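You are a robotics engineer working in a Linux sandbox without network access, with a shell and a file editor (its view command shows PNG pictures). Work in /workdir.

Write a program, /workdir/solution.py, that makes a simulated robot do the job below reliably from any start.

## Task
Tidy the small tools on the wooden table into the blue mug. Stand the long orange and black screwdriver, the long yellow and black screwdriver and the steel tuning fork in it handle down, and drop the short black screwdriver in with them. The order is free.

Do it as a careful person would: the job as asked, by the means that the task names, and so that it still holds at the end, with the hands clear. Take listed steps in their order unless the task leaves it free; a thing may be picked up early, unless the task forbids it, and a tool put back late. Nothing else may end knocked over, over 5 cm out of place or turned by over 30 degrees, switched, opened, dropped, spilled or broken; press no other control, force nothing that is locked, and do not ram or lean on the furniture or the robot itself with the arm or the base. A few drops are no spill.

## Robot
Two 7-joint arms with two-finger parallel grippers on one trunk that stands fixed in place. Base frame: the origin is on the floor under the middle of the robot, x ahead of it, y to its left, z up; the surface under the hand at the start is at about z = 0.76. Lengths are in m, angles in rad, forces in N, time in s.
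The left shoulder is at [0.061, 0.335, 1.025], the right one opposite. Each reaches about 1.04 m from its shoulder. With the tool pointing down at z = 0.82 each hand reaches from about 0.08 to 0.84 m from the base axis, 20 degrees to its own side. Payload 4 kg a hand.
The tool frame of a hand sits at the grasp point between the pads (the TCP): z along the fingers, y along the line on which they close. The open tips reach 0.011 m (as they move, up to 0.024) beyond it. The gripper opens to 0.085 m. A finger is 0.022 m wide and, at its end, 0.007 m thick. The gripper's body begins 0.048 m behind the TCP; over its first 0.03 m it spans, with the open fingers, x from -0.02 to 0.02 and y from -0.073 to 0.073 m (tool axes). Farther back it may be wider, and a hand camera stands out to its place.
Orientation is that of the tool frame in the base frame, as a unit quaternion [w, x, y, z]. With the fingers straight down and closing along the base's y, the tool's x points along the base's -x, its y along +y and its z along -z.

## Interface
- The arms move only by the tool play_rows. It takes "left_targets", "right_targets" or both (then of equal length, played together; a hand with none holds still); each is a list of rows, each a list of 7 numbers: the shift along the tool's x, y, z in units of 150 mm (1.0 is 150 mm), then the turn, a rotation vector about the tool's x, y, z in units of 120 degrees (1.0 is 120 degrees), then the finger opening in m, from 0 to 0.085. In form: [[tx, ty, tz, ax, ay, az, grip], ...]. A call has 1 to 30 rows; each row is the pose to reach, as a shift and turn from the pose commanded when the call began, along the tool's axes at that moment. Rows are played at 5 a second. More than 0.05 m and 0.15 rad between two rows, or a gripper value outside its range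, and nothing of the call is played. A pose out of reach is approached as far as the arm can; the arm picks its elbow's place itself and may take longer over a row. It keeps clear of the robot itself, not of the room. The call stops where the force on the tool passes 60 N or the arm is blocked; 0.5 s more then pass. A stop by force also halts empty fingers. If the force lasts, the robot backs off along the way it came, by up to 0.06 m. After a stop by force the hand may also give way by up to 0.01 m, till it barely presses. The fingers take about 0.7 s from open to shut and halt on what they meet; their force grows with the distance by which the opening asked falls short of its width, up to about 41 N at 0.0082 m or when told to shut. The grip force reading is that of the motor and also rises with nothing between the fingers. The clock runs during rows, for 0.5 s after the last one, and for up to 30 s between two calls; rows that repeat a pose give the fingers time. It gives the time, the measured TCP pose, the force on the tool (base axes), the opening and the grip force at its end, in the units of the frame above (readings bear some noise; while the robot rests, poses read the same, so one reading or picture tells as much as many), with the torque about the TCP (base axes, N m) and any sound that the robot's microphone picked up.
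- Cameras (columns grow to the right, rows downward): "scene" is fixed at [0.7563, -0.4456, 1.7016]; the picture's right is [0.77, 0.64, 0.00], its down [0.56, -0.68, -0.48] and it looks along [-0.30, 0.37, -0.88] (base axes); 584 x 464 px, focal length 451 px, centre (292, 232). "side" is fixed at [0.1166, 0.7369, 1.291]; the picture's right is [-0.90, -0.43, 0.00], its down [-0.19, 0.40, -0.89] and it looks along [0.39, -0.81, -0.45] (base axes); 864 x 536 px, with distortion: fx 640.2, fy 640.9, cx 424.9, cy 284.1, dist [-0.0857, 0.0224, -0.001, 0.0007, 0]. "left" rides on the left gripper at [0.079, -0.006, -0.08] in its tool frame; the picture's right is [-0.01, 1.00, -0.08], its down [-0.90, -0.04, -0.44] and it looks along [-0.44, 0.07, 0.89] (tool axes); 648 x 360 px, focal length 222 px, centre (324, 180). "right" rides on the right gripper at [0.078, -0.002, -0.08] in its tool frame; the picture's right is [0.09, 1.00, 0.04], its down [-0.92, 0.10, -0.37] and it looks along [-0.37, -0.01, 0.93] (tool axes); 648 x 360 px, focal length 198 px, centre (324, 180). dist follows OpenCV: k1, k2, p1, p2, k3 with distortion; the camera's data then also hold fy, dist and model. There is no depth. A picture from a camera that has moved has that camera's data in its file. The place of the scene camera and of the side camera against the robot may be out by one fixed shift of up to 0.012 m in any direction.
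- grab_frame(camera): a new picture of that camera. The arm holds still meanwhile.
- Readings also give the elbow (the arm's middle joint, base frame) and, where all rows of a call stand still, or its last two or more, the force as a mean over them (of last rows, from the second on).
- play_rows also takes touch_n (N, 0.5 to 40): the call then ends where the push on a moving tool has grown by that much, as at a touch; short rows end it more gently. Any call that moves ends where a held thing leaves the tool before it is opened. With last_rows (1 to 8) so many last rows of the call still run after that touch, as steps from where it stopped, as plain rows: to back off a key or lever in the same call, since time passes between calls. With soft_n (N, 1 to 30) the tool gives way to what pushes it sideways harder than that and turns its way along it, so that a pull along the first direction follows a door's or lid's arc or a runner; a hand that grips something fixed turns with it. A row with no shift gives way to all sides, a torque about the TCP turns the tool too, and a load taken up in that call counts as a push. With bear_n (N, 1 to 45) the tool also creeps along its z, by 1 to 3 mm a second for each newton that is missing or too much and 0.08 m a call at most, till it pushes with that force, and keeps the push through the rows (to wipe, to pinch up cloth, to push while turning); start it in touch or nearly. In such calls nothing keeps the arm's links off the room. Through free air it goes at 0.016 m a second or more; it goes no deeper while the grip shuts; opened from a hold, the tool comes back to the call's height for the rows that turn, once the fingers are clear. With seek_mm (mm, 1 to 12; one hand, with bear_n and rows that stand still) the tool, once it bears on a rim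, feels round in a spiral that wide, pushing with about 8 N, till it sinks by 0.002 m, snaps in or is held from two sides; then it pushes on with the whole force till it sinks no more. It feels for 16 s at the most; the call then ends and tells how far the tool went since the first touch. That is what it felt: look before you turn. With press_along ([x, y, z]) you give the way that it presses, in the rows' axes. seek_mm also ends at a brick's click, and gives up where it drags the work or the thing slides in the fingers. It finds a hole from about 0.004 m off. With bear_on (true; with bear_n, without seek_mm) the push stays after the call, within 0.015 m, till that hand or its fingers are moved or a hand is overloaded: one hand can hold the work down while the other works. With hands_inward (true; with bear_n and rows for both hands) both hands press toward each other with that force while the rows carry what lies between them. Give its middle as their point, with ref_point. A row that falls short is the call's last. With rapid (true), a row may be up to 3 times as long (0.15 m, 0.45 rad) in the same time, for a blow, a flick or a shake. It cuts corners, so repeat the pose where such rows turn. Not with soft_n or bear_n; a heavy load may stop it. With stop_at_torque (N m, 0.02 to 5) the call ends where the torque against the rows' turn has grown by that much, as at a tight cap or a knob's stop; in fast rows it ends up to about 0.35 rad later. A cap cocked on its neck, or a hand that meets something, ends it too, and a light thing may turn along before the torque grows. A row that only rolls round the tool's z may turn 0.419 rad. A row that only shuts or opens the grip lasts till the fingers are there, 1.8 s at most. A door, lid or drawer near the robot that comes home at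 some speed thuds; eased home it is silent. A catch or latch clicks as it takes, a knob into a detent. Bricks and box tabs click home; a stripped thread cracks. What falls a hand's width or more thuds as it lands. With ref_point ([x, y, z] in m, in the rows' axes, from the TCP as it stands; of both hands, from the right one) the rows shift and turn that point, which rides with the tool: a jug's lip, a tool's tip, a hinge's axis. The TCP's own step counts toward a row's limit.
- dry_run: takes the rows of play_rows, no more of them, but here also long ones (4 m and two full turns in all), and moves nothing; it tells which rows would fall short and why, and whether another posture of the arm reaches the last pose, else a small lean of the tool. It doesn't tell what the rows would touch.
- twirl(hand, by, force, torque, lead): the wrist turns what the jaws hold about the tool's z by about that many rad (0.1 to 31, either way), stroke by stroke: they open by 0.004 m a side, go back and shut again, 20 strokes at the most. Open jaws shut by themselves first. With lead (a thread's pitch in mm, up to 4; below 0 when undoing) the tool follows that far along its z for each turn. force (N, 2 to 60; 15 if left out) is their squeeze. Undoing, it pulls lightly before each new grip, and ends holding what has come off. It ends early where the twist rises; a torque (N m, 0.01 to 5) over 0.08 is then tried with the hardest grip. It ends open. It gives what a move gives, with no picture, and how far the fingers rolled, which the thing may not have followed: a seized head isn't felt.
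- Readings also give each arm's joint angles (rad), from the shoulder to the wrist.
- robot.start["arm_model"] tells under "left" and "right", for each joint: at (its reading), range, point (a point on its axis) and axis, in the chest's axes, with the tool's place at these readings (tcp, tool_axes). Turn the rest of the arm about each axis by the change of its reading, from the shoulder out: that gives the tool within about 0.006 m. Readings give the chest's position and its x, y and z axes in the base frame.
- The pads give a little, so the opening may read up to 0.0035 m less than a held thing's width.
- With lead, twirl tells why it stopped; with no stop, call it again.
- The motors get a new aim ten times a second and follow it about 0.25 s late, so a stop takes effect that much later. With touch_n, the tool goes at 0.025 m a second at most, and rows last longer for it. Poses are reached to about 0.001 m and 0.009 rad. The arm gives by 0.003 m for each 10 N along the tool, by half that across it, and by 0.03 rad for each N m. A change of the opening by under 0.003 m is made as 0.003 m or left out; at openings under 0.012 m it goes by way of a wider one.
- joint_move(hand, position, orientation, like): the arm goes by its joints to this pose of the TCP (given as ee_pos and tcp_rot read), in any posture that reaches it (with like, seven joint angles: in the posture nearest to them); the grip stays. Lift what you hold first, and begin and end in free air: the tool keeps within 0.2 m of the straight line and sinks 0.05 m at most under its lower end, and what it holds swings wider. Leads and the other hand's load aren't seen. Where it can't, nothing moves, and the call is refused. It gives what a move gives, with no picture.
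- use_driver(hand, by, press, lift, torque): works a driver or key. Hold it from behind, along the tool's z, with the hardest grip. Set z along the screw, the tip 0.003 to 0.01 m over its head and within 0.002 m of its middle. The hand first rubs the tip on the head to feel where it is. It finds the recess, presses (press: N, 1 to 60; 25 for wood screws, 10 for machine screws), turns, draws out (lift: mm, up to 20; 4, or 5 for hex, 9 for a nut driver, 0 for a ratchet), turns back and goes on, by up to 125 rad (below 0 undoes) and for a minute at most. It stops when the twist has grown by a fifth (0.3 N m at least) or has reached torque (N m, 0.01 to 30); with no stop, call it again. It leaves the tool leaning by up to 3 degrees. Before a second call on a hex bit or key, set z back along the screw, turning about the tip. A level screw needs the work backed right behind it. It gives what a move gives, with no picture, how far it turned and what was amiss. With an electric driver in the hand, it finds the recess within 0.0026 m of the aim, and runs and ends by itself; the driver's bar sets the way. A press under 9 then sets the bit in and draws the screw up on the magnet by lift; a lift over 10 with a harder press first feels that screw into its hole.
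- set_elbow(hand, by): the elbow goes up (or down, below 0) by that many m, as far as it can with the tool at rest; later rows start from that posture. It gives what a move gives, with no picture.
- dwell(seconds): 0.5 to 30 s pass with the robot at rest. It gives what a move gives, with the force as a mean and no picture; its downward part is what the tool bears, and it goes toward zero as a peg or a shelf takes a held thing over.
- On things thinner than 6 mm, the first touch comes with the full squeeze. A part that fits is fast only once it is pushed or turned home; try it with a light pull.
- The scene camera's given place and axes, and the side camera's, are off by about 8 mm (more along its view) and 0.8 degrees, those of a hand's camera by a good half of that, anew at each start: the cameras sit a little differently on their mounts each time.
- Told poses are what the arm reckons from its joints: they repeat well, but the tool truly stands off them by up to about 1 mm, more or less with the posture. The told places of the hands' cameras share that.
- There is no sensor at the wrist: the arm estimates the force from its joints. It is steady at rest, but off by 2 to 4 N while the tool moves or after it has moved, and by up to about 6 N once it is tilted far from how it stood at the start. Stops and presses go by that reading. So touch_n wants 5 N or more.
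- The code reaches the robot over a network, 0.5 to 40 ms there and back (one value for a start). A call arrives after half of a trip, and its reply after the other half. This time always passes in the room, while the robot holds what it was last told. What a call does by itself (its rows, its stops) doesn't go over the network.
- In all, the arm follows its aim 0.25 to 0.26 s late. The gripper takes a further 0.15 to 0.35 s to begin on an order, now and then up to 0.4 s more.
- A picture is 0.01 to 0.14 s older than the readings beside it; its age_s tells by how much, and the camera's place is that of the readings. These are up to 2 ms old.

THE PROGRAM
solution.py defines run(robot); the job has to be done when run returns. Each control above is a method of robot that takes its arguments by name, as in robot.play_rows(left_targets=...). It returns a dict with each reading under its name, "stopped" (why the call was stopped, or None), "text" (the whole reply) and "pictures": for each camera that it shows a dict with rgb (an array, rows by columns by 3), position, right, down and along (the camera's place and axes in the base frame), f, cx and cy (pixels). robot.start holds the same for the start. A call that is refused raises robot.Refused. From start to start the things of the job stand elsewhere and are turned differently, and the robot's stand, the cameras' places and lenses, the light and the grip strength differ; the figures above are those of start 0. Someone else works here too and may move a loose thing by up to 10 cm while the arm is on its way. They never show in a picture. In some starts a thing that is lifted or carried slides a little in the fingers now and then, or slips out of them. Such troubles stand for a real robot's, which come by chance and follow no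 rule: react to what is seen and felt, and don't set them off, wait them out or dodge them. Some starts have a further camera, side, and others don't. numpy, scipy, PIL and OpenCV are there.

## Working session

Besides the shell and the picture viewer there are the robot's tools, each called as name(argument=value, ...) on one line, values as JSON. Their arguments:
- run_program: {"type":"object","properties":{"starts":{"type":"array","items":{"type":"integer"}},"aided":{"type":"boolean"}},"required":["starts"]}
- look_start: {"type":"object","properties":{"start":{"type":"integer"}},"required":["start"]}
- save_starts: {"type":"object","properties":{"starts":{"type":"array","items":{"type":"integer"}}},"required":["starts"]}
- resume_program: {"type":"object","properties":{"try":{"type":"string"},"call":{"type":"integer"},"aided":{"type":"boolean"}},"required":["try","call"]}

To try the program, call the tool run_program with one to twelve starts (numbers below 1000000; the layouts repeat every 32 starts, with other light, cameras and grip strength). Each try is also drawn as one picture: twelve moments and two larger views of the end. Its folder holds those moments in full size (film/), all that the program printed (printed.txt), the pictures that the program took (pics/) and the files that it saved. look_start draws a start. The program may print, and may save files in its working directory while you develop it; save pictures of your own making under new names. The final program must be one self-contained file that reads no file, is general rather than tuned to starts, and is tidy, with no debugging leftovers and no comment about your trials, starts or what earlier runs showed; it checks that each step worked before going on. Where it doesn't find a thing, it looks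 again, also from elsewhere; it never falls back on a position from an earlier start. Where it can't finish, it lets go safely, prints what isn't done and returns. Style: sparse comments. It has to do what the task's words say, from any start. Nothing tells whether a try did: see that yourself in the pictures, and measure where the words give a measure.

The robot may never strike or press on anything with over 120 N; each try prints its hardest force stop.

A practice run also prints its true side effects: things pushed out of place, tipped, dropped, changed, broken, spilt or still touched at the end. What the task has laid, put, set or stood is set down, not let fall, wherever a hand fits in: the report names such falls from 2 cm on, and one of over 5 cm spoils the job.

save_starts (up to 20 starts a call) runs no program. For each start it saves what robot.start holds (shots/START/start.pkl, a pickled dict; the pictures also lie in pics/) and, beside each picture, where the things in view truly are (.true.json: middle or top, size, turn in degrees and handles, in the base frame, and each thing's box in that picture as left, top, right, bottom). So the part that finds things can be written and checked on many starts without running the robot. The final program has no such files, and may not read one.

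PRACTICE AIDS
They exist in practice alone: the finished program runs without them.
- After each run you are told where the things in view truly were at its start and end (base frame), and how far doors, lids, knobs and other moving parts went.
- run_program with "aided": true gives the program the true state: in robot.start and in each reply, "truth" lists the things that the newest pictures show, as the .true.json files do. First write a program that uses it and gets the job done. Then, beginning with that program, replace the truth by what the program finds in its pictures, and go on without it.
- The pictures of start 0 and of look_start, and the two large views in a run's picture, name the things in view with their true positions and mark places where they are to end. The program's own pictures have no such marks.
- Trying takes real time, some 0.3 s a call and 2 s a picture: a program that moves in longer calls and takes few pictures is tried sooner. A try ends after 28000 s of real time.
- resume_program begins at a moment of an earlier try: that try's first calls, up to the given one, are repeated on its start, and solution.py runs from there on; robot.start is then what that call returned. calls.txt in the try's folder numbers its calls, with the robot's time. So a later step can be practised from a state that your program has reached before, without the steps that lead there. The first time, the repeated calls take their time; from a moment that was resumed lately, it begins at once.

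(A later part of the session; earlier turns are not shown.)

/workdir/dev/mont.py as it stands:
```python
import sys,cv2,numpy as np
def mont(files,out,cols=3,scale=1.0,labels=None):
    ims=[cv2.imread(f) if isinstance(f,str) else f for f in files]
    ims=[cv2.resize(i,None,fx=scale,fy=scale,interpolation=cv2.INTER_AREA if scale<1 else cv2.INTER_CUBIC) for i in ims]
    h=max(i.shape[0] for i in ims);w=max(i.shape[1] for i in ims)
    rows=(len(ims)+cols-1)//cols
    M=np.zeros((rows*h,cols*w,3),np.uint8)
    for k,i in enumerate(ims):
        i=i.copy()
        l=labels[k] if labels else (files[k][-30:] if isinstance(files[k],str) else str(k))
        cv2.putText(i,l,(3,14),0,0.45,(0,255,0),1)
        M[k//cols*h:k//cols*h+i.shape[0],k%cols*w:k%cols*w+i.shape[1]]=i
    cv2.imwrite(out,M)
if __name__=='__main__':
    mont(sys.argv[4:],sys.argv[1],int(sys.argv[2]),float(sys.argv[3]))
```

```bash
cd /workdir && cat src/50_body.py src/60_plan.py
```

```text
# ---------------------------------------------------------------- moving


class Body:
    """The robot's readings and plain moves."""

    def __init__(self, robot):
        self.robot, self.state = robot, robot.start
        chest = Pose(np.array(self.state["chest position"]), rot(rotvec(np.array(self.state["chest axes"]).T)))
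        self.arms = {hand: Arm(self.state["arm_model"][hand], chest) for hand in HANDS}
        self.gap = dict.fromkeys(HANDS, OPEN)
        self.offsets, self.woods = {}, {}

    def pose(self, hand):
        axes = Rotation.from_quat(np.roll(self.state[hand + "_tcp_rot"], -1)).as_matrix()
        return Pose(np.array(self.state[hand + "_ee_pos"], float), axes)

    def joints(self, hand):
        return np.array(self.state[hand + "_joint angles"], float)

    def width(self, hand):
        return float(np.clip(self.state[hand + "_width"], 0, OPEN))

    def balls(self, hand):
        shape = hand_balls(self.width(hand))
        centres, radii = self.arms[hand].balls(self.joints(hand)[None], shape)
        return np.c_[np.vstack([self.pose(hand)(shape[:, :3]), centres[0, -ARM_BALLS:]]), radii]

    def view(self, camera, picture=None):
        picture = picture or self.robot.grab_frame(camera=camera)["pictures"][camera]
        view = View(camera, picture, np.vstack([self.balls(hand) for hand in HANDS]), self.offsets.get(camera, STILL))
        if self.woods:
            view.sort_colours(self.woods[camera])
        return view

    def play(self, paths, **options):
        """Takes each hand through its poses; gives the reason if the robot stopped short."""
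        for first in range(0, min(map(len, paths.values())), 30):
            rows = {}
            for hand, path in paths.items():
                steps = (self.pose(hand).inverse() @ pose for pose in path[first:first + 30])
                rows[hand + "_targets"] = [np.r_[p / 0.15, rotvec(R) / rad(120), self.gap[hand]].tolist()
                                           for p, R in steps]
            self.state = self.robot.play_rows(**rows, **options)
            if self.state["stopped"]:
                return self.state["stopped"]
        return None

    def move(self, hand, *poses, step=0.02):
        legs = zip((self.pose(hand), *poses), poses)
        stopped = self.play({hand: [pose for a, b in legs for pose in a.steps_to(b, step, min(0.1, 5 * step))]})
        if stopped or norm(self.pose(hand).p - poses[-1].p) > 0.008:
            raise Setback(stopped or "the arm fell short")

    def feel(self, hand, pose, force=5, step=0.004):
        """Moves gently toward the pose; tells whether something was met on the way."""
        return bool(self.play({hand: self.pose(hand).steps_to(pose, step, 0.03)}, touch_n=force))

    def grip(self, hand, gap):
        self.gap[hand] = float(np.clip(gap, 0, OPEN))
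        self.play({hand: [self.pose(hand)] * 2})

    def joint_move(self, hand, q):
        p, R = self.arms[hand].pose(q)
        try:
            self.state = self.robot.joint_move(hand=hand, position=p.tolist(), like=q.tolist(),
                                               orientation=np.roll(Rotation.from_matrix(R).as_quat(), 1).tolist())
        except self.robot.Refused:
            start = self.joints(hand)
            way = np.linspace(start, q, 2 + int(abs(q - start).sum() / 0.1))[1:]
            self.move(hand, *map(self.arms[hand].pose, way), step=0.04)
        if self.state["stopped"]:
            raise Setback(self.state["stopped"])


LEVERS = np.array([0.8, 0.8, 0.55, 0.55, 0.3, 0.35, 0.15])
PACE = np.array([1, 1, 1, 1, 0.6, 0.6, 0.35])


def effort(a, b):
    return norm((a - b) * PACE, axis=-1)


class Space:
    """Where everything is, and which ways the arms can take among it."""

    def __init__(self, body, table, mug, handle):
        self.body, self.table, self.mug, self.handle = body, table, mug, handle
        self.lying, self.standing, self.held, self.clutter = {}, {}, {}, None
        self.trunk = np.array([(-0.05, 0, z, 0.04) for z in np.arange(0.75, 1.8, 0.05)]
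                              + [(*arm.shoulder[:2], z, 0.06) for arm in body.arms.values() for z in (0.8, 0.87, 0.94)])

    def things(self, skip=None):
        tools = [shape.placed(pose) for shape, pose in {**self.lying, **self.standing}.items() if shape is not skip]
        return np.vstack([handle_balls(self.mug, self.handle), *tools])

    def gaps(self, points, skip=None):
        """The distance from each point to the nearest thing other than the table top and the robot."""
        flat, off = points @ self.table.axes, points - self.mug
        out, over = norm(off[..., :2], axis=-1) - MUG_RADIUS, off[..., 2] - MUG_HEIGHT
        return np.min([self.table.high[0] - flat[..., 0], flat[..., 1] - self.table.low[1] + 0.35,
                       np.where((out > 0) & (over > 0), np.hypot(out, over), np.maximum(out, over)),
                       ball_gaps(points, self.things(skip)), self.clutter.gaps(points)], 0)

    def hand_room(self, poses, shape, skip=None):
        """The least room round the hand alone at these poses; its pads may touch the table."""
        centres = np.array([pose(shape[:, :3]) for pose in poses])
        above = centres[:, PAD_BALLS:, 2] - self.table.z - shape[PAD_BALLS:, 3]
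        return min(above.min(), (self.gaps(centres, skip) - shape[:, 3]).min())

    def room(self, hand, q, shape, others, skip=None):
        """The least room round the whole arm in each posture; others: the balls of the other arm."""
        centres, radii = self.body.arms[hand].balls(q, shape)
        gaps = np.minimum(self.gaps(centres, skip), centres[..., 2] - self.table.z + 0.03 * (radii < 0.009))
        gaps = np.minimum(gaps, ball_gaps(centres, others) - 0.02) - radii
        gaps[:, -ARM_BALLS:] -= 0.02
        trunk = ball_gaps(centres[:, :-4], self.trunk) - radii[:-4] - 0.02
        own = norm(centres[:, :-ARM_BALLS, None] - centres[:, None, -6:], axis=3) - radii[:-ARM_BALLS, None] - 0.08
        return np.min([gaps.min(1), trunk.min(1), own.min((1, 2)), 0.3 + centres[..., 0].min(1)], 0)

    def chains(self, hand, poses, shape, others, skip=None):
        """Postures from which the hand can go straight through the poses: first and last postures, and a cost."""
        arm, nothing = self.body.arms[hand], (np.empty((0, 7)), np.empty((0, 7)), np.empty(0))
        path = [poses[0]] + [pose for a, b in zip(poses, poses[1:]) for pose in a.steps_to(b, 0.02, 0.1)]
        if not all(map(arm.within_reach, poses)) or self.hand_room(path, shape, skip) < 0:
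            return nothing
        first = q = arm.postures(path[0])
        cost = np.zeros(len(q))
        for pose in path[:-1:2] + path[-1:]:
            if not len(q):
                return nothing
            q, fine = arm.follow(q, pose)
            room = self.room(hand, q, shape, others, skip)
            cost = np.maximum(cost, arm.strain(q) + 2 * ramp(room, 0.015, 0) ** 2)
            first, q, cost = (a[fine & (room >= 0)] for a in (first, q, cost))
        return first, q, cost

    def load(self, hand):
        return [shape.placed(hold) for shape, hold in [self.held[hand]]] if hand in self.held else []

    def route(self, hand, goal):
        """Postures that lead to the goal clear of everything; a load stays low and over the table."""
        arm, start, others = self.body.arms[hand], self.body.joints(hand), self.body.balls(OTHER[hand])
        shape = np.vstack([hand_balls(self.body.width(hand)), *self.load(hand)])

        def room(q):
            p, R = arm.forward(q)[:2]
            spots = p[:, None] + shape[:, :3] @ R.transpose(0, 2, 1)
            least = np.minimum(self.room(hand, q, shape, others), (spots[..., 2] - shape[:, 3]).min(1) - self.table.z)
            if hand in self.held:
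                load = p + R @ self.held[hand][0].middle(self.held[hand][1])
                least = np.min([least, 0.4 * self.table.inside(load), self.table.z + 0.36 - load[:, 2]], 0)
            return least, spots[:, ::6]

        at_ends, end_spots = room(np.array([start, goal]))

        def free(q):
            least, spots = room(q)
            away = norm(spots[:, None] - end_spots, axis=3).max(2)
            return least > np.minimum(0.025, (at_ends - 0.002 + 0.12 * away).min(1))

        def joined(a, b):
            q = np.linspace(a, b, 3 + int(norm((b - a) * LEVERS) / 0.012))
            return free(q[2::5]).all() and free(q).all()

        def shortened(path):
            if len(path) < 3:
                return path
            last = next((k for k in range(len(path) - 1, 1, -1) if joined(path[0], path[k])), 1)
            return path[:1] + shortened(path[last:])

        if joined(start, goal):
            return [goal]
        trees = [[start]], [[goal]]
        for width in np.repeat([0.15, 0.3, 0.5, 0.8], 2):
            vias = start + (goal - start) * RNG.uniform(size=(60, 1)) + width * RNG.normal(size=(60, 7)) / PACE
            vias = np.clip(vias, arm.low + 0.12, arm.high - 0.12)
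            vias = vias[free(vias)]
            for via in vias[np.argsort(effort(start, vias) + effort(vias, goal))][:30]:
                nearest = [min(tree, key=lambda path: effort(path[-1], via)) for tree in trees]
                links = [joined(path[-1], via) for path in nearest]
                if all(links):
                    return shortened(nearest[0] + [via] + nearest[1][::-1])[1:]
                if any(links):
                    trees[links.index(True)].append(nearest[links.index(True)] + [via])
        return None

    def travel(self, hand, goals, costs):
        """Takes the arm to the handiest of the goal postures."""
        body = self.body
        for _ in range(3):
            order = np.argsort(costs + 0.5 * effort(body.joints(hand), goals))[:7:3]
            path = next(filter(None, (self.route(hand, goal) for goal in goals[order])), None)
            if path is None:
                break
            steps = [q for a, b in zip([body.joints(hand), *path], path)
                     for q in np.linspace(a, b, 2 + int(abs((b - a) * PACE).max() / 0.55))[1:]]
            for q in steps:
                body.joint_move(hand, q)
                if effort(body.joints(hand), q) > 0.15:
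                    break
            if q is steps[-1]:
                return
        raise Setback("no clear way for the arm")
# ---------------------------------------------------------------- choosing grasps and places

Grasp = namedtuple("Grasp", "hold gap width cost")
Option = namedtuple("Option", "cost hand grasp postures costs")


def make_grasp(shape, place, tilt, roll, up):
    """A pinch across the lying tool; the hand leans by tilt, and has its camera, toward the end that up names."""
    nearest = shape.balls[abs(shape.balls[:, 2] - place).argmin()]
    width = 2 * (abs(nearest[1]) + nearest[3])
    gap = width + (0.018 if abs(roll) < 15 else 0.008)
    R = turns(Z, rad(roll)) @ frame(-np.cos(rad(tilt)) * X - np.sin(rad(tilt)) * up * Z, up * Z)
    bite, lying = 0.007, shape.lying(0 * X, X, 0)
    hand = Pose(place * Z - R[:, 2] * (fingertip(width) - bite), R)
    corners = [(x, s * (g / 2 + 0.007), fingertip(g)) for g in (gap, width) for x in (-0.011, 0.011) for s in (1, -1)]
    back = max(0, 0.0004 - (lying @ hand)(np.array(corners))[:, 2].min()) / -(lying @ hand).z[2]
    if bite - back < (0 if shape is FORK else 0.0018):
        return None
    cost = (tilt / 35) ** 2 + (roll / 20) ** 2 + (back / 0.005) ** 2
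    return Grasp(hand.shifted(-back * R[:, 2]).inverse(), gap, width, cost)


def grasps(shape, *choices):
    made = (make_grasp(shape, *choice) for choice in itertools.product(*choices))
    return sorted(filter(None, made), key=lambda grasp: grasp.cost)


def standing_grasps(shape):
    """Grasps that leave the end free that goes into the mug."""
    if shape is FORK:
        return grasps(shape, [0.11], (0, 10), [0], [1])
    if shape is STUBBY:
        return grasps(shape, [0.017], (6, 16, 26, 36), (0, -12, 12), [-1])
    return grasps(shape, [0.126], (0, 10, 20, 28), (0, -10, 10), [1])


def moving_grasps(shape):
    if shape is FORK:
        return grasps(shape, (0.06, 0.085, 0.11), (0, -10, 10), (0, -5, 5), (1, -1))
    places = [0.02] if shape is STUBBY else (0.045, 0.09, 0.122)
    return grasps(shape, places, range(-45, 46, 15), (0, -10, 10, -18, 18, -23, 23, -27, 27), (1, -1))


def squared(hold):
    """The same hold with the tool's x toward the hand, as the pads leave it."""
    return Pose(hold.p, frame(hold.z, -Z))


def pick_path(at):
    """The hand's way down to a pose at the table and up again."""
    near = at.shifted(0.012 * Z - 0.022 * at.z)
    return [at.shifted(0.045 * Z - 0.055 * at.z), near, at]


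def aim_camera(mount, eye, target, right):
    return Pose(eye, frame(target - eye, right)) @ mount.inverse()


class Planner:
    def __init__(self, space):
        self.space, self.body = space, space.body
        self.rest, self.resting = {}, {}
        for hand, arm in self.body.arms.items():
            inward = heading(-0.8 * SIDE[hand])
            q = arm.postures(Pose(arm.shoulder + [0.24, 0.04 * SIDE[hand], 0.13], frame(0.35 * inward - Z, -inward)))
            self.rest[hand] = q[arm.forward(q)[2][:, 3, 2] > arm.forward(q)[2][:, 3, 2].max() - 0.015]
            centres, radii = arm.balls(self.rest[hand], hand_balls(OPEN))
            self.resting[hand] = np.c_[centres.mean(0), radii + 0.01]

    def seat(self, shape, way, side=1):
        """Where a tool stands in the mug when the hands come along way."""
        floor, across = self.space.mug + Z * MUG_FLOOR, side * np.cross(Z, way)
        if shape is FORK:
            return Pose(floor + 0.017 * way, frame(Z + 0.14 * way, -way))
        if shape is STUBBY:
            return Pose(floor - 0.0165 * way + Z * 0.122, frame(-Z, -way))
        return Pose(floor + 0.002 * way + 0.0162 * across, frame(Z + 0.04 * across, -way))

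    def mug_path(self, shape, hold, seat):
        """The hand's way from beside the mug, over its rim and down to the seat."""
        at = seat @ squared(hold).inverse()
        over = at.shifted(Z * (self.space.mug[2] + MUG_HEIGHT + 0.025 - shape.placed(seat)[:, 2].min()))
        return [over.shifted(0.08 * unit(level(seat.R[:, 0]))), over, at]

    def picks(self, shape, pose, hand, grasp):
        path = pick_path(pose @ grasp.hold.inverse())
        return self.space.chains(hand, path, hand_balls(grasp.gap), self.resting[OTHER[hand]], shape)

    def puts(self, shape, seat, hand, hold, width):
        path = self.mug_path(shape, hold, seat)
        path.append(path[-1].shifted(-0.08 * path[-1].z))
        return self.space.chains(hand, path, hand_balls(width), self.resting[OTHER[hand]], shape)

    def options(self, shape, pose, seats):
        """For each seat, the ways to take the tool from the pose and stand it there without changing the grip."""
        found = [[] for _ in seats]
        for hand, grasp in itertools.product(HANDS, standing_grasps(shape)):
            postures, _, costs = self.picks(shape, pose, hand, grasp)
            for options, seat in zip(found, seats if len(postures) else []):
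                later, _, later_costs = self.puts(shape, seat, hand, grasp.hold, grasp.width)
                if len(later):
                    total = grasp.cost + costs + (later_costs + 0.5 * effort(postures[:, None], later)).min(1)
                    options.append(Option(total.min(), hand, grasp, postures, total))
        return [sorted(options, key=lambda option: option.cost) for options in found]

    def choose_way(self):
        """The side from which the hands can best bring all the tools to the mug."""
        ways = heading(rad(np.arange(-90, 91, 15)))
        total = np.zeros(len(ways))
        for shape, pose in self.space.lying.items():
            seats = [self.seat(shape, way) for way in ways]
            plain = [grasp for grasp in standing_grasps(shape) if abs(grasp.hold.R[1, 0]) < 0.01]
            for k, options in enumerate(self.options(shape, pose, seats)):
                moved = [4 + grasp.cost + self.puts(shape, seats[k], hand, grasp.hold, grasp.width)[2].min(initial=50)
                         for hand in HANDS for grasp in plain]
                total[k] += min(moved + [option.cost for option in options])
        note('ways', total)  #D
        return ways[total.argmin()]

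    def better_place(self, shape, seat):
        """A way to take the tool, and a free place on the table from which it can go into the mug."""
        space, table, pose = self.space, self.space.table, self.space.lying[shape]
        takes = []
        for hand in HANDS:
            tried = ((grasp, *self.picks(shape, pose, hand, grasp)) for grasp in moving_grasps(shape))
            able = (Option(g.cost + costs.min(), hand, g, q, costs) for g, q, _, costs in tried if len(q))
            takes += itertools.islice(able, 16)
        takes.sort(key=lambda option: option.cost)
        note('takes', [(t.hand, round(t.cost, 1)) for t in takes[:8]])  #D
        places = [shape.lying(middle, way, table.z) for way in heading(rad(np.arange(0, 360, 30)))
                  for middle in plane((0.3, 0.8), (-0.3, 0.3), 0, 0.04).reshape(-1, 3)]
        points = np.array([place(shape.balls[::3, :3]) for place in places])
        room = np.minimum(space.gaps(points + 0.01 * Z, shape), table.inside(points) - 0.03).min(1)
        change = [norm(shape.middle(place) - shape.middle(pose)) + 0.05 * norm(place.z - pose.z) for place in places]
        rating = ramp(room, 0.09, 0.03) + 2 * np.array(change)
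        found = []
        for k in [k for k in np.argsort(rating) if room[k] > 0.03][:150 if takes else 0]:
            for take in takes[:10]:
                later, _, costs = self.picks(shape, places[k], take.hand, take.grasp)
                if len(later):
                    total = take.costs + (costs + 0.5 * effort(take.postures[:, None], later)).min(1)
                    found += [(rating[k] + take.grasp.cost + total.min() + option.cost, take._replace(costs=total),
                               places[k]) for option in self.options(shape, places[k], [seat])[0][:1]]
                    break
            if len(found) >= 10:
                break
        if not found:
            raise Setback(f"no hand can get at the {shape.name}")
        return min(found, key=lambda entry: entry[0])

    def lookouts(self, hand, mount, target, others, cost_of):
        """Postures from which the hand's camera sees the target, and their costs."""
        places = [(cost_of(way, rise, distance), target + distance * (np.cos(rise) * way + np.sin(rise) * Z))
                  for way in heading(rad(np.arange(0, 360, 15))) for rise in rad([22, 36, 50, 65])
                  for distance in (0.24, 0.3, 0.38)]
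        postures, costs = [np.empty((0, 7))], [np.empty(0)]
        for cost, eye in sorted(places, key=lambda place: place[0]):
            if ball_gaps(np.linspace(eye, target + 0.07 * unit(eye - target), 8), others).min() < 0.03:
                continue
            for roll in rad([0, 90, -90]):
                right = rot(roll * unit(target - eye)) @ np.cross(target - eye, Z)
                q, _, strain = self.space.chains(hand, [aim_camera(mount, eye, target, right)],
                                                 hand_balls(OPEN) + [0, 0, 0, 0.012], others)
                postures.append(q)
                costs.append(cost + strain + 0.2 * abs(roll))
            if sum(len(q) > 0 for q in postures) >= 10:
                break
        return np.vstack(postures), np.hstack(costs)
```

```bash
cd /workdir && cat src/70_job.py dev/hooks.py dev/build.py dev/load.py
```

```text
# ---------------------------------------------------------------- the job

SURVEY = [((0.33, 0.22, 1.08), (0.37, 0.16), 25), ((0.42, 0.19, 1.11), (0.48, 0.32), 95),
          ((0.61, 0.2, 1.08), (0.63, 0.17), 170), ((0.53, 0.38, 1.06), (0.5, 0.08), 245),
          ((0.56, 0.2, 1.17), (0.4, 0.15), 185)]


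class Job:
    def __init__(self, robot):
        self.body = Body(robot)
        self.space = self.planner = self.way = None
        self.mounts = {}

    def survey(self):
        body = self.body
        views = [body.view(camera, body.state["pictures"][camera]) for camera in (*HANDS, "scene")]
        self.mounts = {hand: body.pose(hand).inverse() @ view.told for hand, view in zip(HANDS, views)}
        for count, (eye, target, yaw) in enumerate(SURVEY):
            paths = {}
            for hand, side in SIDE.items():
                pose = aim_camera(self.mounts[hand], np.multiply(eye, [1, side, 1]),
                                  np.array([target[0], side * target[1], 0.76]), heading(rad(90 + side * yaw)))
                paths[hand] = body.pose(hand).steps_to(pose, 0.04, 0.13)
            rows = max(map(len, paths.values()))
            if body.play({hand: (path + path[-1:] * rows)[:rows + 1] for hand, path in paths.items()}):
                break
            views += [body.view(camera) for camera in HANDS + ("scene",) * (count == 0)]
        body.offsets = calibrate(views)
        body.woods = {camera: np.median(np.vstack([view.wood_samples() for view in views if view.camera == camera]), 0)
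                      for camera in body.offsets}
        for view in views:
            view.correct(body.offsets[view.camera])
            view.sort_colours(body.woods[view.camera])
        table = Table(views)
        mug = find_mug(views, table)
        place = level(mug.pose.p) + Z * table.z
        space = self.space = Space(body, table, place, find_handle(views, place))
        for shape in TOOLS:
            taken = np.vstack([space.things(), MUG.placed(mug.pose)])
            space.lying[shape] = find_tool(shape, views, table, place, lambda p: ball_gaps(p, taken) > 0.004).pose
        space.clutter = Clutter(views, table, place, space.things())
        self.planner = Planner(space)
        self.way = self.planner.choose_way()
        dump('survey', self)  #D

    def rest(self, hand):
        if self.body.width(hand) < 0.07:
            self.body.grip(hand, OPEN)
        if effort(self.body.joints(hand), self.planner.rest[hand]).min() > 0.1:
            self.space.travel(hand, self.planner.rest[hand], self.body.arms[hand].strain(self.planner.rest[hand]))

    def look(self, *cameras):
        return [self.body.view(camera) for camera in cameras]

    def pick(self, shape, option):
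        body, space, hand, grasp = self.body, self.space, option.hand, option.grasp
        note('pick', shape.name, hand, round(option.cost, 2), grasp.hold.inverse().z)  #D
        self.rest(OTHER[hand])
        space.travel(hand, option.postures, option.costs)
        body.grip(hand, OPEN)
        views = self.look(hand, "scene")
        found = fit_lying(shape, views, space.lying[shape], space.mug)
        check('hover', self, shape, found, views, space.lying[shape])  #D
        if found.quality > 0.45:
            body.gap[hand] = grasp.gap
            body.move(hand, *pick_path(found.pose @ grasp.hold.inverse())[:2])
            close = self.look(hand, "scene")
            again = fit_lying(shape, close, found.pose, space.mug)
            check('near', self, shape, again, close, found.pose)  #D
            found = fit_lying(shape, views + close, found.pose, space.mug) if again.quality > 0.45 else again
        if found.quality <= 0.45:
            body.move(hand, body.pose(hand).shifted(0.08 * Z - 0.05 * body.pose(hand).z))
            body.grip(hand, OPEN)
            taken = space.things(shape)
            space.lying[shape] = find_tool(shape, self.look(*HANDS, "scene"), space.table, space.mug,
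                                           lambda p: space.gaps(p, shape) > 0.004).pose
            return False
        path = pick_path(found.pose @ grasp.hold.inverse())
        body.move(hand, path[1])
        if body.feel(hand, path[2].shifted(-0.004 * Z * (shape is FORK))):
            note('touch', body.pose(hand).p - path[2].p, body.state[hand + '_contact_force'])  #D
            body.move(hand, body.pose(hand).shifted(Z * (0.001 + fingertip(grasp.width) - fingertip(grasp.gap))))
        note('at', body.pose(hand).p - path[2].p, body.state[hand + '_contact_force'])  #D
        body.grip(hand, 0)
        hold = squared(body.pose(hand).inverse() @ found.pose)
        note('width', body.width(hand), body.state[hand + '_contact_force'], hold.p, hold.z)  #D
        space.held[hand] = shape, Pose(hold.p * [1, 0, 1], frame(hold.z * [1, 0, 1], -Z))
        del space.lying[shape]
        body.move(hand, path[1], path[0], step=0.012)
        return True

    def lay_down(self, hand, place, grasp):
        body, space = self.body, self.space
        shape, hold = space.held[hand]
        postures, _, costs = self.planner.picks(shape, place, hand, grasp)
        space.travel(hand, postures, costs)
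        path = pick_path(place @ grasp.hold.inverse())
        body.move(hand, path[1])
        body.feel(hand, path[2])
        body.grip(hand, grasp.gap)
        del space.held[hand]
        space.lying[shape] = place
        body.move(hand, path[1], path[0], step=0.012)

    def read_mug(self, views):
        space = self.space
        found = fit_mug(views, space.mug)
        check('mug', self, MUG, found, views, STILL.shifted(space.mug))  #D
        space.mug = level(found.pose.p) + Z * space.table.z
        for shape, pose in space.standing.items():
            found = fit(shape, views, pose, [0.005, 0.005, 0.01 if shape is STUBBY else 0.003, 0.1, 0.1, 0.3 * (shape is FORK)],
                        0.02 if shape is STUBBY else 0.09, space.mug, outside(shape, space.mug), 300)
            check('standing', self, shape, found, views, pose)  #D
            space.standing[shape] = found.pose

    def put(self, hand, seat_of):
        body, space, planner, watcher = self.body, self.space, self.planner, OTHER[hand]
        shape, hold = space.held[hand]
        width = body.width(hand)
        postures, _, costs = planner.puts(shape, seat_of(), hand, hold, width)
        space.travel(hand, postures, costs)
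        path = planner.mug_path(shape, hold, seat_of())
        sweep = np.vstack([np.vstack([body.balls(hand)[:-4], shape.placed(body.pose(hand) @ hold)])
                           + [*(pose.p - path[0].p), 0] for pose in path])
        space.travel(watcher, *planner.lookouts(
            watcher, self.mounts[watcher], space.mug + 0.14 * Z - 0.035 * self.way, sweep,
            lambda way, rise, distance: 3 * (way @ self.way) ** 2 + 3 * (rise - 0.6) ** 2 + 8 * distance))
        views = self.look(watcher, hand, "scene")
        pivot = hold.inverse()(0.017 * Z)[2]
        found = fit(shape, views, body.pose(hand) @ hold, [0.003, 0.0005, 0.005, 0.005, 0.1, 0], pivot, space.mug, None, 300)
        check('held', self, shape, found, views, body.pose(hand) @ hold)  #D
        hold = body.pose(hand).inverse() @ found.pose
        space.held[hand] = shape, hold
        self.read_mug(views)
        seat = seat_of()
        path = planner.mug_path(shape, hold, seat)
        body.move(hand, path[1], path[1].shifted(-0.015 * Z))
        met = body.feel(hand, path[2].shifted(-0.002 * Z))
        note('down', met, body.pose(hand).p - path[2].p, body.state[hand + '_contact_force'], body.width(hand))  #D
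        report(self)  #D
        body.grip(hand, width + 0.006)
        body.grip(hand, width + 0.012)
        report(self)  #D
        del space.held[hand]
        space.standing[shape] = seat.shifted(-0.025 * Z * (shape is STUBBY))
        pose = body.pose(hand)
        body.move(hand, pose.shifted(-0.08 * pose.z), step=0.008)
        body.gap[hand] = OPEN
        body.move(hand, pose.shifted(0.03 * Z - 0.09 * pose.z), step=0.008)
        self.read_mug(self.look(watcher, hand, "scene"))
        report(self)  #D

    def stow(self, shape):
        side = -1 if any(tool in self.space.standing for tool in LONG) else 1
        for _ in range(4):
            seat = self.planner.seat(shape, self.way, side)
            options = self.planner.options(shape, self.space.lying[shape], [seat])[0]
            if options:
                if self.pick(shape, options[0]):
                    return self.put(options[0].hand, lambda: self.planner.seat(shape, self.way, side))
            else:
                _, take, place = self.planner.better_place(shape, seat)
                if self.pick(shape, take):
                    self.lay_down(take.hand, place, take.grasp)


def outside(shape, mug):
    def penalty(p, R):
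        centres = p[:, None] + shape.balls[:, :3] @ R.transpose(0, 2, 1) - mug
        through = (norm(centres[..., :2], axis=2) + shape.balls[:, 3] - MUG_BORE) * (centres[..., 2] < MUG_HEIGHT)
        return 20 * np.maximum(0, through.max(1) - 0.001)
    return penalty


def run(robot):
    job = Job(robot)
    job.survey()
    for shape in (FORK, *LONG, STUBBY):
        job.stow(shape)

import pickle, time, io, traceback
np.set_printoptions(precision=4, suppress=True, linewidth=250, legacy='1.25')
TN = {'orange screwdriver': 'cross screwdriver', 'yellow screwdriver': 'flat screwdriver', 'short screwdriver': 'stubby screwdriver', 'tuning fork': 'tuning fork', 'mug': 'mug'}
DEV = dict(truth={}, t=0, calls=0, n=0, log=None)
class Spy:
    def __init__(s, r):
        s.r, s.start, s.Refused = r, r.start, r.Refused; s.see(r.start)
    def see(s, o):
        t = o.get('truth') or []
        for x in (t['things'] if isinstance(t, dict) else t): DEV['truth'][x['name']] = x
        DEV['t'] = o.get('t', DEV['t'])
        for c, p in (o.get('pictures') or {}).items(): DEV.setdefault('ids', {})[id(p['rgb'])] = f"{DEV['calls']:03d}_{c}"
    def __getattr__(s, name):
        def call(**kw):
            DEV['calls'] += 1
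            try: o = getattr(s.r, name)(**kw)
            except s.Refused as e:
                note('REFUSED', name, str(e)[:150]); raise
            s.see(o)
            if o.get('stopped') and 'as much as was asked' not in o['stopped']: note('STOPPED', name, o['stopped'][:100])
            for l in o.get('text', '').split('\n'):
                if 'sound' in l.lower() or 'heard' in l.lower(): note('SOUND', l[:150])
            return o
        return call
def note(*a):
    if DEV['log'] is None: print(*a)
    else: print(f"[{DEV['calls']} {DEV['t']:.0f}s]", *a, file=DEV['log'], flush=True)
def true_mug():
    t = DEV['truth']['mug']; c = np.array(t['centre']) - 0.0178 * heading(rad(t['yaw'])); c[2] = t['foot_top_z'][0]; return c
def check(tag, job, shape, found, views, guess):
    out = [tag, shape.name[:6], 'q %.2f seen %.2f' % (found.quality, found.seen), 'd', (guess.inverse()(found.pose.p) * 1000).round(1), np.degrees(rotvec(guess.R.T @ found.pose.R)).round(1)]
    t = DEV['truth'].get(TN[shape.name])
    if t:
        if shape is MUG: out += ['ERR', ((found.pose.p - true_mug()) * 1000).round(1)]
        elif shape is FORK: out += ['ERR', ((shape.middle(found.pose) - t['centre']) * 1000).round(1)]
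        elif 'handles' in t: out += ['handle,centre in fit', (found.pose.inverse()(np.array(t['handles'][0])) * 1000).round(1), (found.pose.inverse()(np.array(t['centre'])) * 1000).round(1)]
    if tag == 'standing': out += ['AT', ((found.pose(np.outer([.016, .09], Z)) - job.space.mug) @ frame(Z, job.way) * 1000).round().astype(int).tolist()]
    DEV['n'] += 1; note(f"#{DEV['n']}", *out)
    if DEV['log']:
        with open('checks.pkl', 'ab') as f:
            pickle.dump(dict(n=DEV['n'], tag=tag, shape=shape.name, guess=tuple(guess), found=(tuple(found.pose), found.quality, found.seen), mug=job.space.mug, truth=dict(DEV['truth']),
                views=[v.ident for v in views], standing={s.name: tuple(p) for s, p in job.space.standing.items()}, hands={h: tuple(job.body.pose(h)) for h in HANDS}), f)
def report(job):
    T = DEV['truth']
    if 'mug' not in T: return
    m, R = true_mug(), frame(Z, job.way); out = ['  TRUE mug', ((m - DEV.setdefault('m0', m)) * 1000).round(), T['mug']['tilt']]
    f = lambda p: ((np.array(p) - m) @ R * 1000).round().astype(int)
    for k, t in T.items():
        if k in TN.values() and k != 'mug' and norm(level(t['centre'] - m)) < 0.07:
            out += ['|', k[:4], *([f(t['handles'][0])] if 'handles' in t else []), f(t['centre']), t['tilt']]
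    note(*out)
def dump(tag, job):
    s = job.space
    d = dict(tag=tag, state={k: v for k, v in job.body.state.items() if k != 'pictures'}, start={k: v for k, v in job.body.robot.start.items() if k != 'pictures'}, offsets={k: tuple(v) for k, v in job.body.offsets.items()}, woods=job.body.woods,
             mounts={k: tuple(v) for k, v in job.mounts.items()}, table=s.table.__dict__, mug=s.mug, handle=s.handle, way=job.way, gap=dict(job.body.gap), calls=DEV['calls'],
             lying={k.name: tuple(v) for k, v in s.lying.items()}, standing={k.name: tuple(v) for k, v in s.standing.items()}, held={h: (k.name, tuple(v)) for h, (k, v) in s.held.items()},
             solid=np.packbits(s.clutter.room == 0, axis=2), corner=s.clutter.cells[0, 0, 0], truth=dict(DEV['truth']))
    if DEV['log']:
        with open('states.pkl', 'ab') as f: pickle.dump(d, f)
    if tag == 'survey': note('survey: table', round(s.table.z, 4), 'way', np.degrees(bearing(job.way)).round(), 'mug', s.mug)
_init = View.__init__
def _spy_init(self, camera, picture, balls, offset):
    _init(self, camera, picture, balls, offset); self.ident = DEV.get('ids', {}).get(id(picture['rgb']))
    if DEV['log']:
        with open('views.pkl', 'ab') as f: pickle.dump((self.ident, camera, {k: v for k, v in picture.items() if k != 'rgb'}, cv2.imencode('.png', picture['rgb'])[1], balls), f)
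View.__init__ = _spy_init
_run = run
def run(robot):
    DEV['log'] = open('log.txt', 'w')
    try: _run(Spy(robot))
    except Exception: note(traceback.format_exc()); print(traceback.format_exc()[-300:])
    note('end')
import glob,sys
src='\n\n'.join(open(f).read() for f in sorted(glob.glob('/workdir/src/*.py')))
if sys.argv[1:]==['final']: src=''.join(l for l in src.splitlines(True) if not l.rstrip().endswith('#D'))
else: src+=open('/workdir/dev/hooks.py').read()+''.join(open(f).read() for f in sys.argv[1:])
compile(src,'solution.py','exec'); open('/workdir/solution.py','w').write(src); print(len(src.splitlines()),'lines')
import glob,pickle,sys,time
def source(upto='99'):
    return '\n\n'.join(open(f).read() for f in sorted(glob.glob('/workdir/src/*.py')) if f.split('/')[-1][:2]<=upto)
for _f in sorted(glob.glob('/workdir/src/*.py')): exec(compile(open(_f).read(),_f,'exec'),globals())
np.set_printoptions(precision=3,suppress=True,linewidth=200)
sys.path.insert(0,'/workdir/dev')
from mont import mont
def chest_of(st): return Pose(np.array(st['chest position']),rot(rotvec(np.array(st['chest axes']).T)))
RUNS=(1,2,3,5,6,7,9,12,13,14,16,19)
def qmat(q): return Rotation.from_quat(np.roll(q,-1)).as_matrix()
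def survey_views(n):
    import os
    d=f'/workdir/runs/016_start{n}'
    st=pickle.load(open(d+'/start.pkl','rb')); S=pickle.load(open(d+'/shots.pkl','rb'))
    arms={h:Arm(st['arm_model'][h],chest_of(st)) for h in HANDS}; q={h:np.array([st[h+'_joint angles']]) for h in HANDS}
    s=None
    def balls():
        b=[arms[h].balls(q[h],hand_balls(.085)) for h in HANDS]
        if s:
            for x,h in zip(b,HANDS): x[0][0][:-ARM_BALLS]=Pose(*s['pose'][h])(hand_balls(.085)[:,:3])
        return np.vstack([np.c_[x[0][0],x[1]] for x in b]),STILL
    V=[View(c,p,*balls()) for c,p in st['pictures'].items() if c!='side']
    for s in S:
        for h in HANDS:
            for P in arms[h].pose(q[h][0]).steps_to(Pose(*s['pose'][h]),.03,.1): q[h]=arms[h].follow(q[h],P)[0]
        if s['cam']!='side': V.append(View(s['cam'],s['pic'],*balls()))
    f=f'/tmp/cal{n}.pkl'
    if not os.path.exists(f): pickle.dump({k:tuple(v) for k,v in calibrate(V).items()},open(f,'wb'))
    cal=pickle.load(open(f,'rb'))
    for v in V: v.correct(Pose(*cal[v.camera]))
    wood={c:np.median(np.vstack([v.wood_samples() for v in V if v.camera==c]),0) for c in cal}
    for v in V: v.sort_colours(wood[v.camera])
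    return V,S[-1]['truth'],st
TN=dict(orange='cross screwdriver',yellow='flat screwdriver',short='stubby screwdriver',fork='tuning fork')
def true_line(T,k):
    t=T[TN[k]]; a=heading(rad(t['yaw'])); return np.array(t['centre'])-a*t['size'][0]/2,a
def true_mug(T):
    t=T['mug']; c=np.array(t['centre'])-0.019*heading(rad(t['yaw'])); c[2]=t['foot_top_z'][0]; return c

PAL=np.array([[60,90,60],[255,0,255],[110,110,110],[0,100,255],[0,255,255],[255,60,0]],np.float32)
def showk(k): return np.clip(k@PAL,0,255).astype(np.uint8)

def draw(v,items,centre,half=60,zoom=3):
    c=v.project(centre[None])[0]; o=c-half
    im=cv2.warpAffine((255*(v.rgb[...,::-1]/255.)**.65).astype(np.uint8),np.array([[zoom,0,-o[0]*zoom],[0,zoom,-o[1]*zoom]],float),(int(2*half*zoom),)*2,flags=cv2.INTER_CUBIC)
    for sh,P,col in items:
        pts=P(sh.outline(P.inverse()(v.pose.p))[0])
        for u in (v.project(pts)-o)*zoom:
            if abs(u).max()<5000: cv2.circle(im,(int(round(u[0])),int(round(u[1]))),1,col,-1)
    return im
np.set_printoptions(legacy='1.25')
```

```bash
cd /workdir && python3 dev/build.py
```

```text
1329 lines
```

run_program(starts=[0,1,13], aided=true)

```text
start 0: the program ran to its end; ended at 295 s after 164 calls; force stops 0; side effects: none; picture: runs/018_start0/film.png
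truly, at the start (base frame, m): cross screwdriver middle [0.441, 0.273, 0.775], turned -16.0 degrees; mug middle [0.579, 0.101, 0.807], turned 21.0 degrees; flat screwdriver middle [0.775, -0.257, 0.775], turned 106.0 degrees; tuning fork middle [0.343, -0.081, 0.763], turned -85.0 degrees; stubby screwdriver middle [0.502, -0.011, 0.776], turned -169.0 degrees; kitchen scale tare button middle [0.46, -0.355, 0.779], slid to -0.0 (shut 0.0, open 0.002); kitchen scale middle [0.551, -0.308, 0.769], turned -95.0 degrees
truly, at the end (base frame, m): cross screwdriver middle [0.545, 0.092, 0.868], turned -125.0 degrees; mug middle [0.58, 0.101, 0.807], turned 21.0 degrees; flat screwdriver middle [0.584, 0.091, 0.873], turned -56.0 degrees; tuning fork middle [0.343, -0.081, 0.763], turned -85.0 degrees; stubby screwdriver middle [0.502, -0.011, 0.776], turned -169.0 degrees; kitchen scale middle [0.551, -0.308, 0.769], turned -95.0 degrees; kitchen scale tare button middle [0.46, -0.355, 0.779], slid to -0.0 (shut 0.0, open 0.002)
truly, parts that move: kitchen scale tare button slides from 0 (shut) to 2 (open) mm: -0 at the start, -0 to -0 on the way, -0 at the end; trumpet third valve slides from 0 (shut) to 15 (open) mm: -0 at the start, -0 to -0 on the way, -0 at the end; trumpet second valve slides from 0 (shut) to 15 (open) mm: -0 at the start, -0 to -0 on the way, -0 at the end; trumpet first valve slides from 0 (shut) to 15 (open) mm: -0 at the start, -0 to -0 on the way, -0 at the end
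39, in stow
    _, take, place = self.planner.better_place(shape, seat)
                     ~~~~~~~~~~~~~~~~~~~~~~~~~^^^^^^^^^^^^^
  File "solution.py", line 1055, in better_place
    raise Setback(f"no hand can get at the {shape.name}")
<run_path>.Setback: no hand can get at the short screwdriver

start 1: the program ran to its end; ended at 138 s after 64 calls; force stops 0; side effects: none; picture: runs/018_start1/film.png
truly, at the start (base frame, m): cross screwdriver middle [0.516, 0.131, 0.77], turned -160.0 degrees; mug middle [0.714, 0.154, 0.803], turned 141.0 degrees; flat screwdriver middle [0.828, -0.099, 0.771], turned 66.0 degrees; tuning fork middle [0.399, 0.043, 0.758], turned -162.0 degrees; stubby screwdriver middle [0.356, -0.057, 0.772], turned -16.0 degrees; trumpet middle [0.411, 0.481, 0.813], turned -86.0 degrees; trumpet third valve middle [0.466, 0.48, 0.779], slid to -0.0 (shut 0.0, open 0.015); kitchen scale middle [0.463, -0.193, 0.764], turned -83.0 degrees; kitchen scale tare button middle [0.384, -0.258, 0.774], slid to -0.0 (shut 0.0, open 0.002); trumpet second valve middle [0.465, 0.505, 0.778], slid to -0.0 (shut 0.0, open 0.015); trumpet first valve middle [0.463, 0.53, 0.778], slid to -0.0 (shut 0.0, open 0.015); trumpet case lid middle [0.654, 0.621, 0.893], turned to -0.0 degrees (shut 0.0, open 92.0)
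truly, at the end (base frame, m): cross screwdriver middle [0.475, 0.117, 0.77], turned -161.0 degrees; mug middle [0.714, 0.154, 0.803], turned 141.0 degrees; flat screwdriver middle [0.828, -0.099, 0.771], turned 66.0 degrees; tuning fork middle [0.314, 0.088, 0.758], turned -175.0 degrees; stubby screwdriver middle [0.356, -0.057, 0.772], turned -16.0 degrees; trumpet middle [0.411, 0.481, 0.813], turned -86.0 degrees; kitchen scale middle [0.463, -0.193, 0.764], turned -83.0 degrees; kitchen scale tare button middle [0.384, -0.258, 0.774], slid to -0.0 (shut 0.0, open 0.002)
truly, parts that move: trumpet third valve slides from 0 (shut) to 15 (open) mm: -0 at the start, -0 to -0 on the way, -0 at the end; kitchen scale tare button slides from 0 (shut) to 2 (open) mm: -0 at the start, -0 to -0 on the way, -0 at the end; trumpet second valve slides from 0 (shut) to 15 (open) mm: -0 at the start, -0 to -0 on the way, -0 at the end; trumpet first valve slides from 0 (shut) to 15 (open) mm: -0 at the start, -0 to -0 on the way, -0 at the end; trumpet case lid turns from 0 (shut) to 92 (open) degrees: -0 at the start, -0 to -0 on the way, -0 at the end
hand, path[1], path[0], step=0.012)
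    ~~~~~~~~~^^^^^^^^^^^^^^^^^^^^^^^^^^^^^^^^^^^^
  File "solution.py", line 754, in move
    raise Setback(stopped or "the arm fell short")
<run_path>.Setback: stopped in row 9 (left hand): the held thing left the tool; the commanded pose is now the measured one

start 13: the program ran to its end; ended at 146 s after 76 calls; force stops 0; side effects: unit screwdriver is still touched; picture: runs/018_start13/film.png
truly, at the start (base frame, m): cross screwdriver middle [0.503, 0.18, 0.779], turned -172.0 degrees; mug middle [0.644, 0.054, 0.811], turned 34.0 degrees; flat screwdriver middle [0.886, -0.206, 0.779], turned -89.0 degrees; tuning fork middle [0.449, -0.145, 0.766], turned -122.0 degrees; stubby screwdriver middle [0.728, -0.114, 0.78], turned -45.0 degrees; trumpet middle [0.385, 0.513, 0.821], turned -62.0 degrees; kitchen scale tare button middle [0.585, -0.375, 0.782], slid to -0.0 (shut 0.0, open 0.002); kitchen scale middle [0.664, -0.31, 0.772], turned -83.0 degrees
truly, at the end (base frame, m): cross screwdriver middle [0.548, 0.065, 0.977], turned 136.0 degrees; mug middle [0.644, 0.054, 0.811], turned 34.0 degrees; flat screwdriver middle [0.886, -0.206, 0.779], turned -89.0 degrees; tuning fork middle [0.656, 0.045, 0.831], turned -2.0 degrees; stubby screwdriver middle [0.728, -0.114, 0.78], turned -45.0 degrees; trumpet middle [0.385, 0.513, 0.821], turned -62.0 degrees; trumpet third valve middle [0.436, 0.535, 0.787], slid to -0.0 (shut 0.0, open 0.015)
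truly, parts that move: kitchen scale tare button slides from 0 (shut) to 2 (open) mm: -0 at the start, -0 to -0 on the way, -0 at the end; trumpet third valve slides from 0 (shut) to 15 (open) mm: -0 at the start, -0 to -0 on the way, -0 at the end; trumpet second valve slides from 0 (shut) to 15 (open) mm: -0 at the start, -0 to -0 on the way, -0 at the end; trumpet first valve slides from 0 (shut) to 15 (open) mm: -0 at the start, -0 to -0 on the way, -0 at the end; trumpet case lid turns from 0 (shut) to 92 (open) degrees: -0 at the start, -0 to -0 on the way, -0 at the end
 (way @ self.way) ** 2 + 3 * (rise - 0.6) ** 2 + 8 * distance))
        ^^^^^^^^^^^^^^^^^^^^^^^^^^^^^^^^^^^^^^^^^^^^^^^^^^^^^^^^^^^^^^^^^^^^^^^^^^^^^^^^^^^^^^^^^^^^^^
  File "solution.py", line 905, in travel
    raise Setback("no clear way for the arm")
<run_path>.Setback: no clear way for the arm
```

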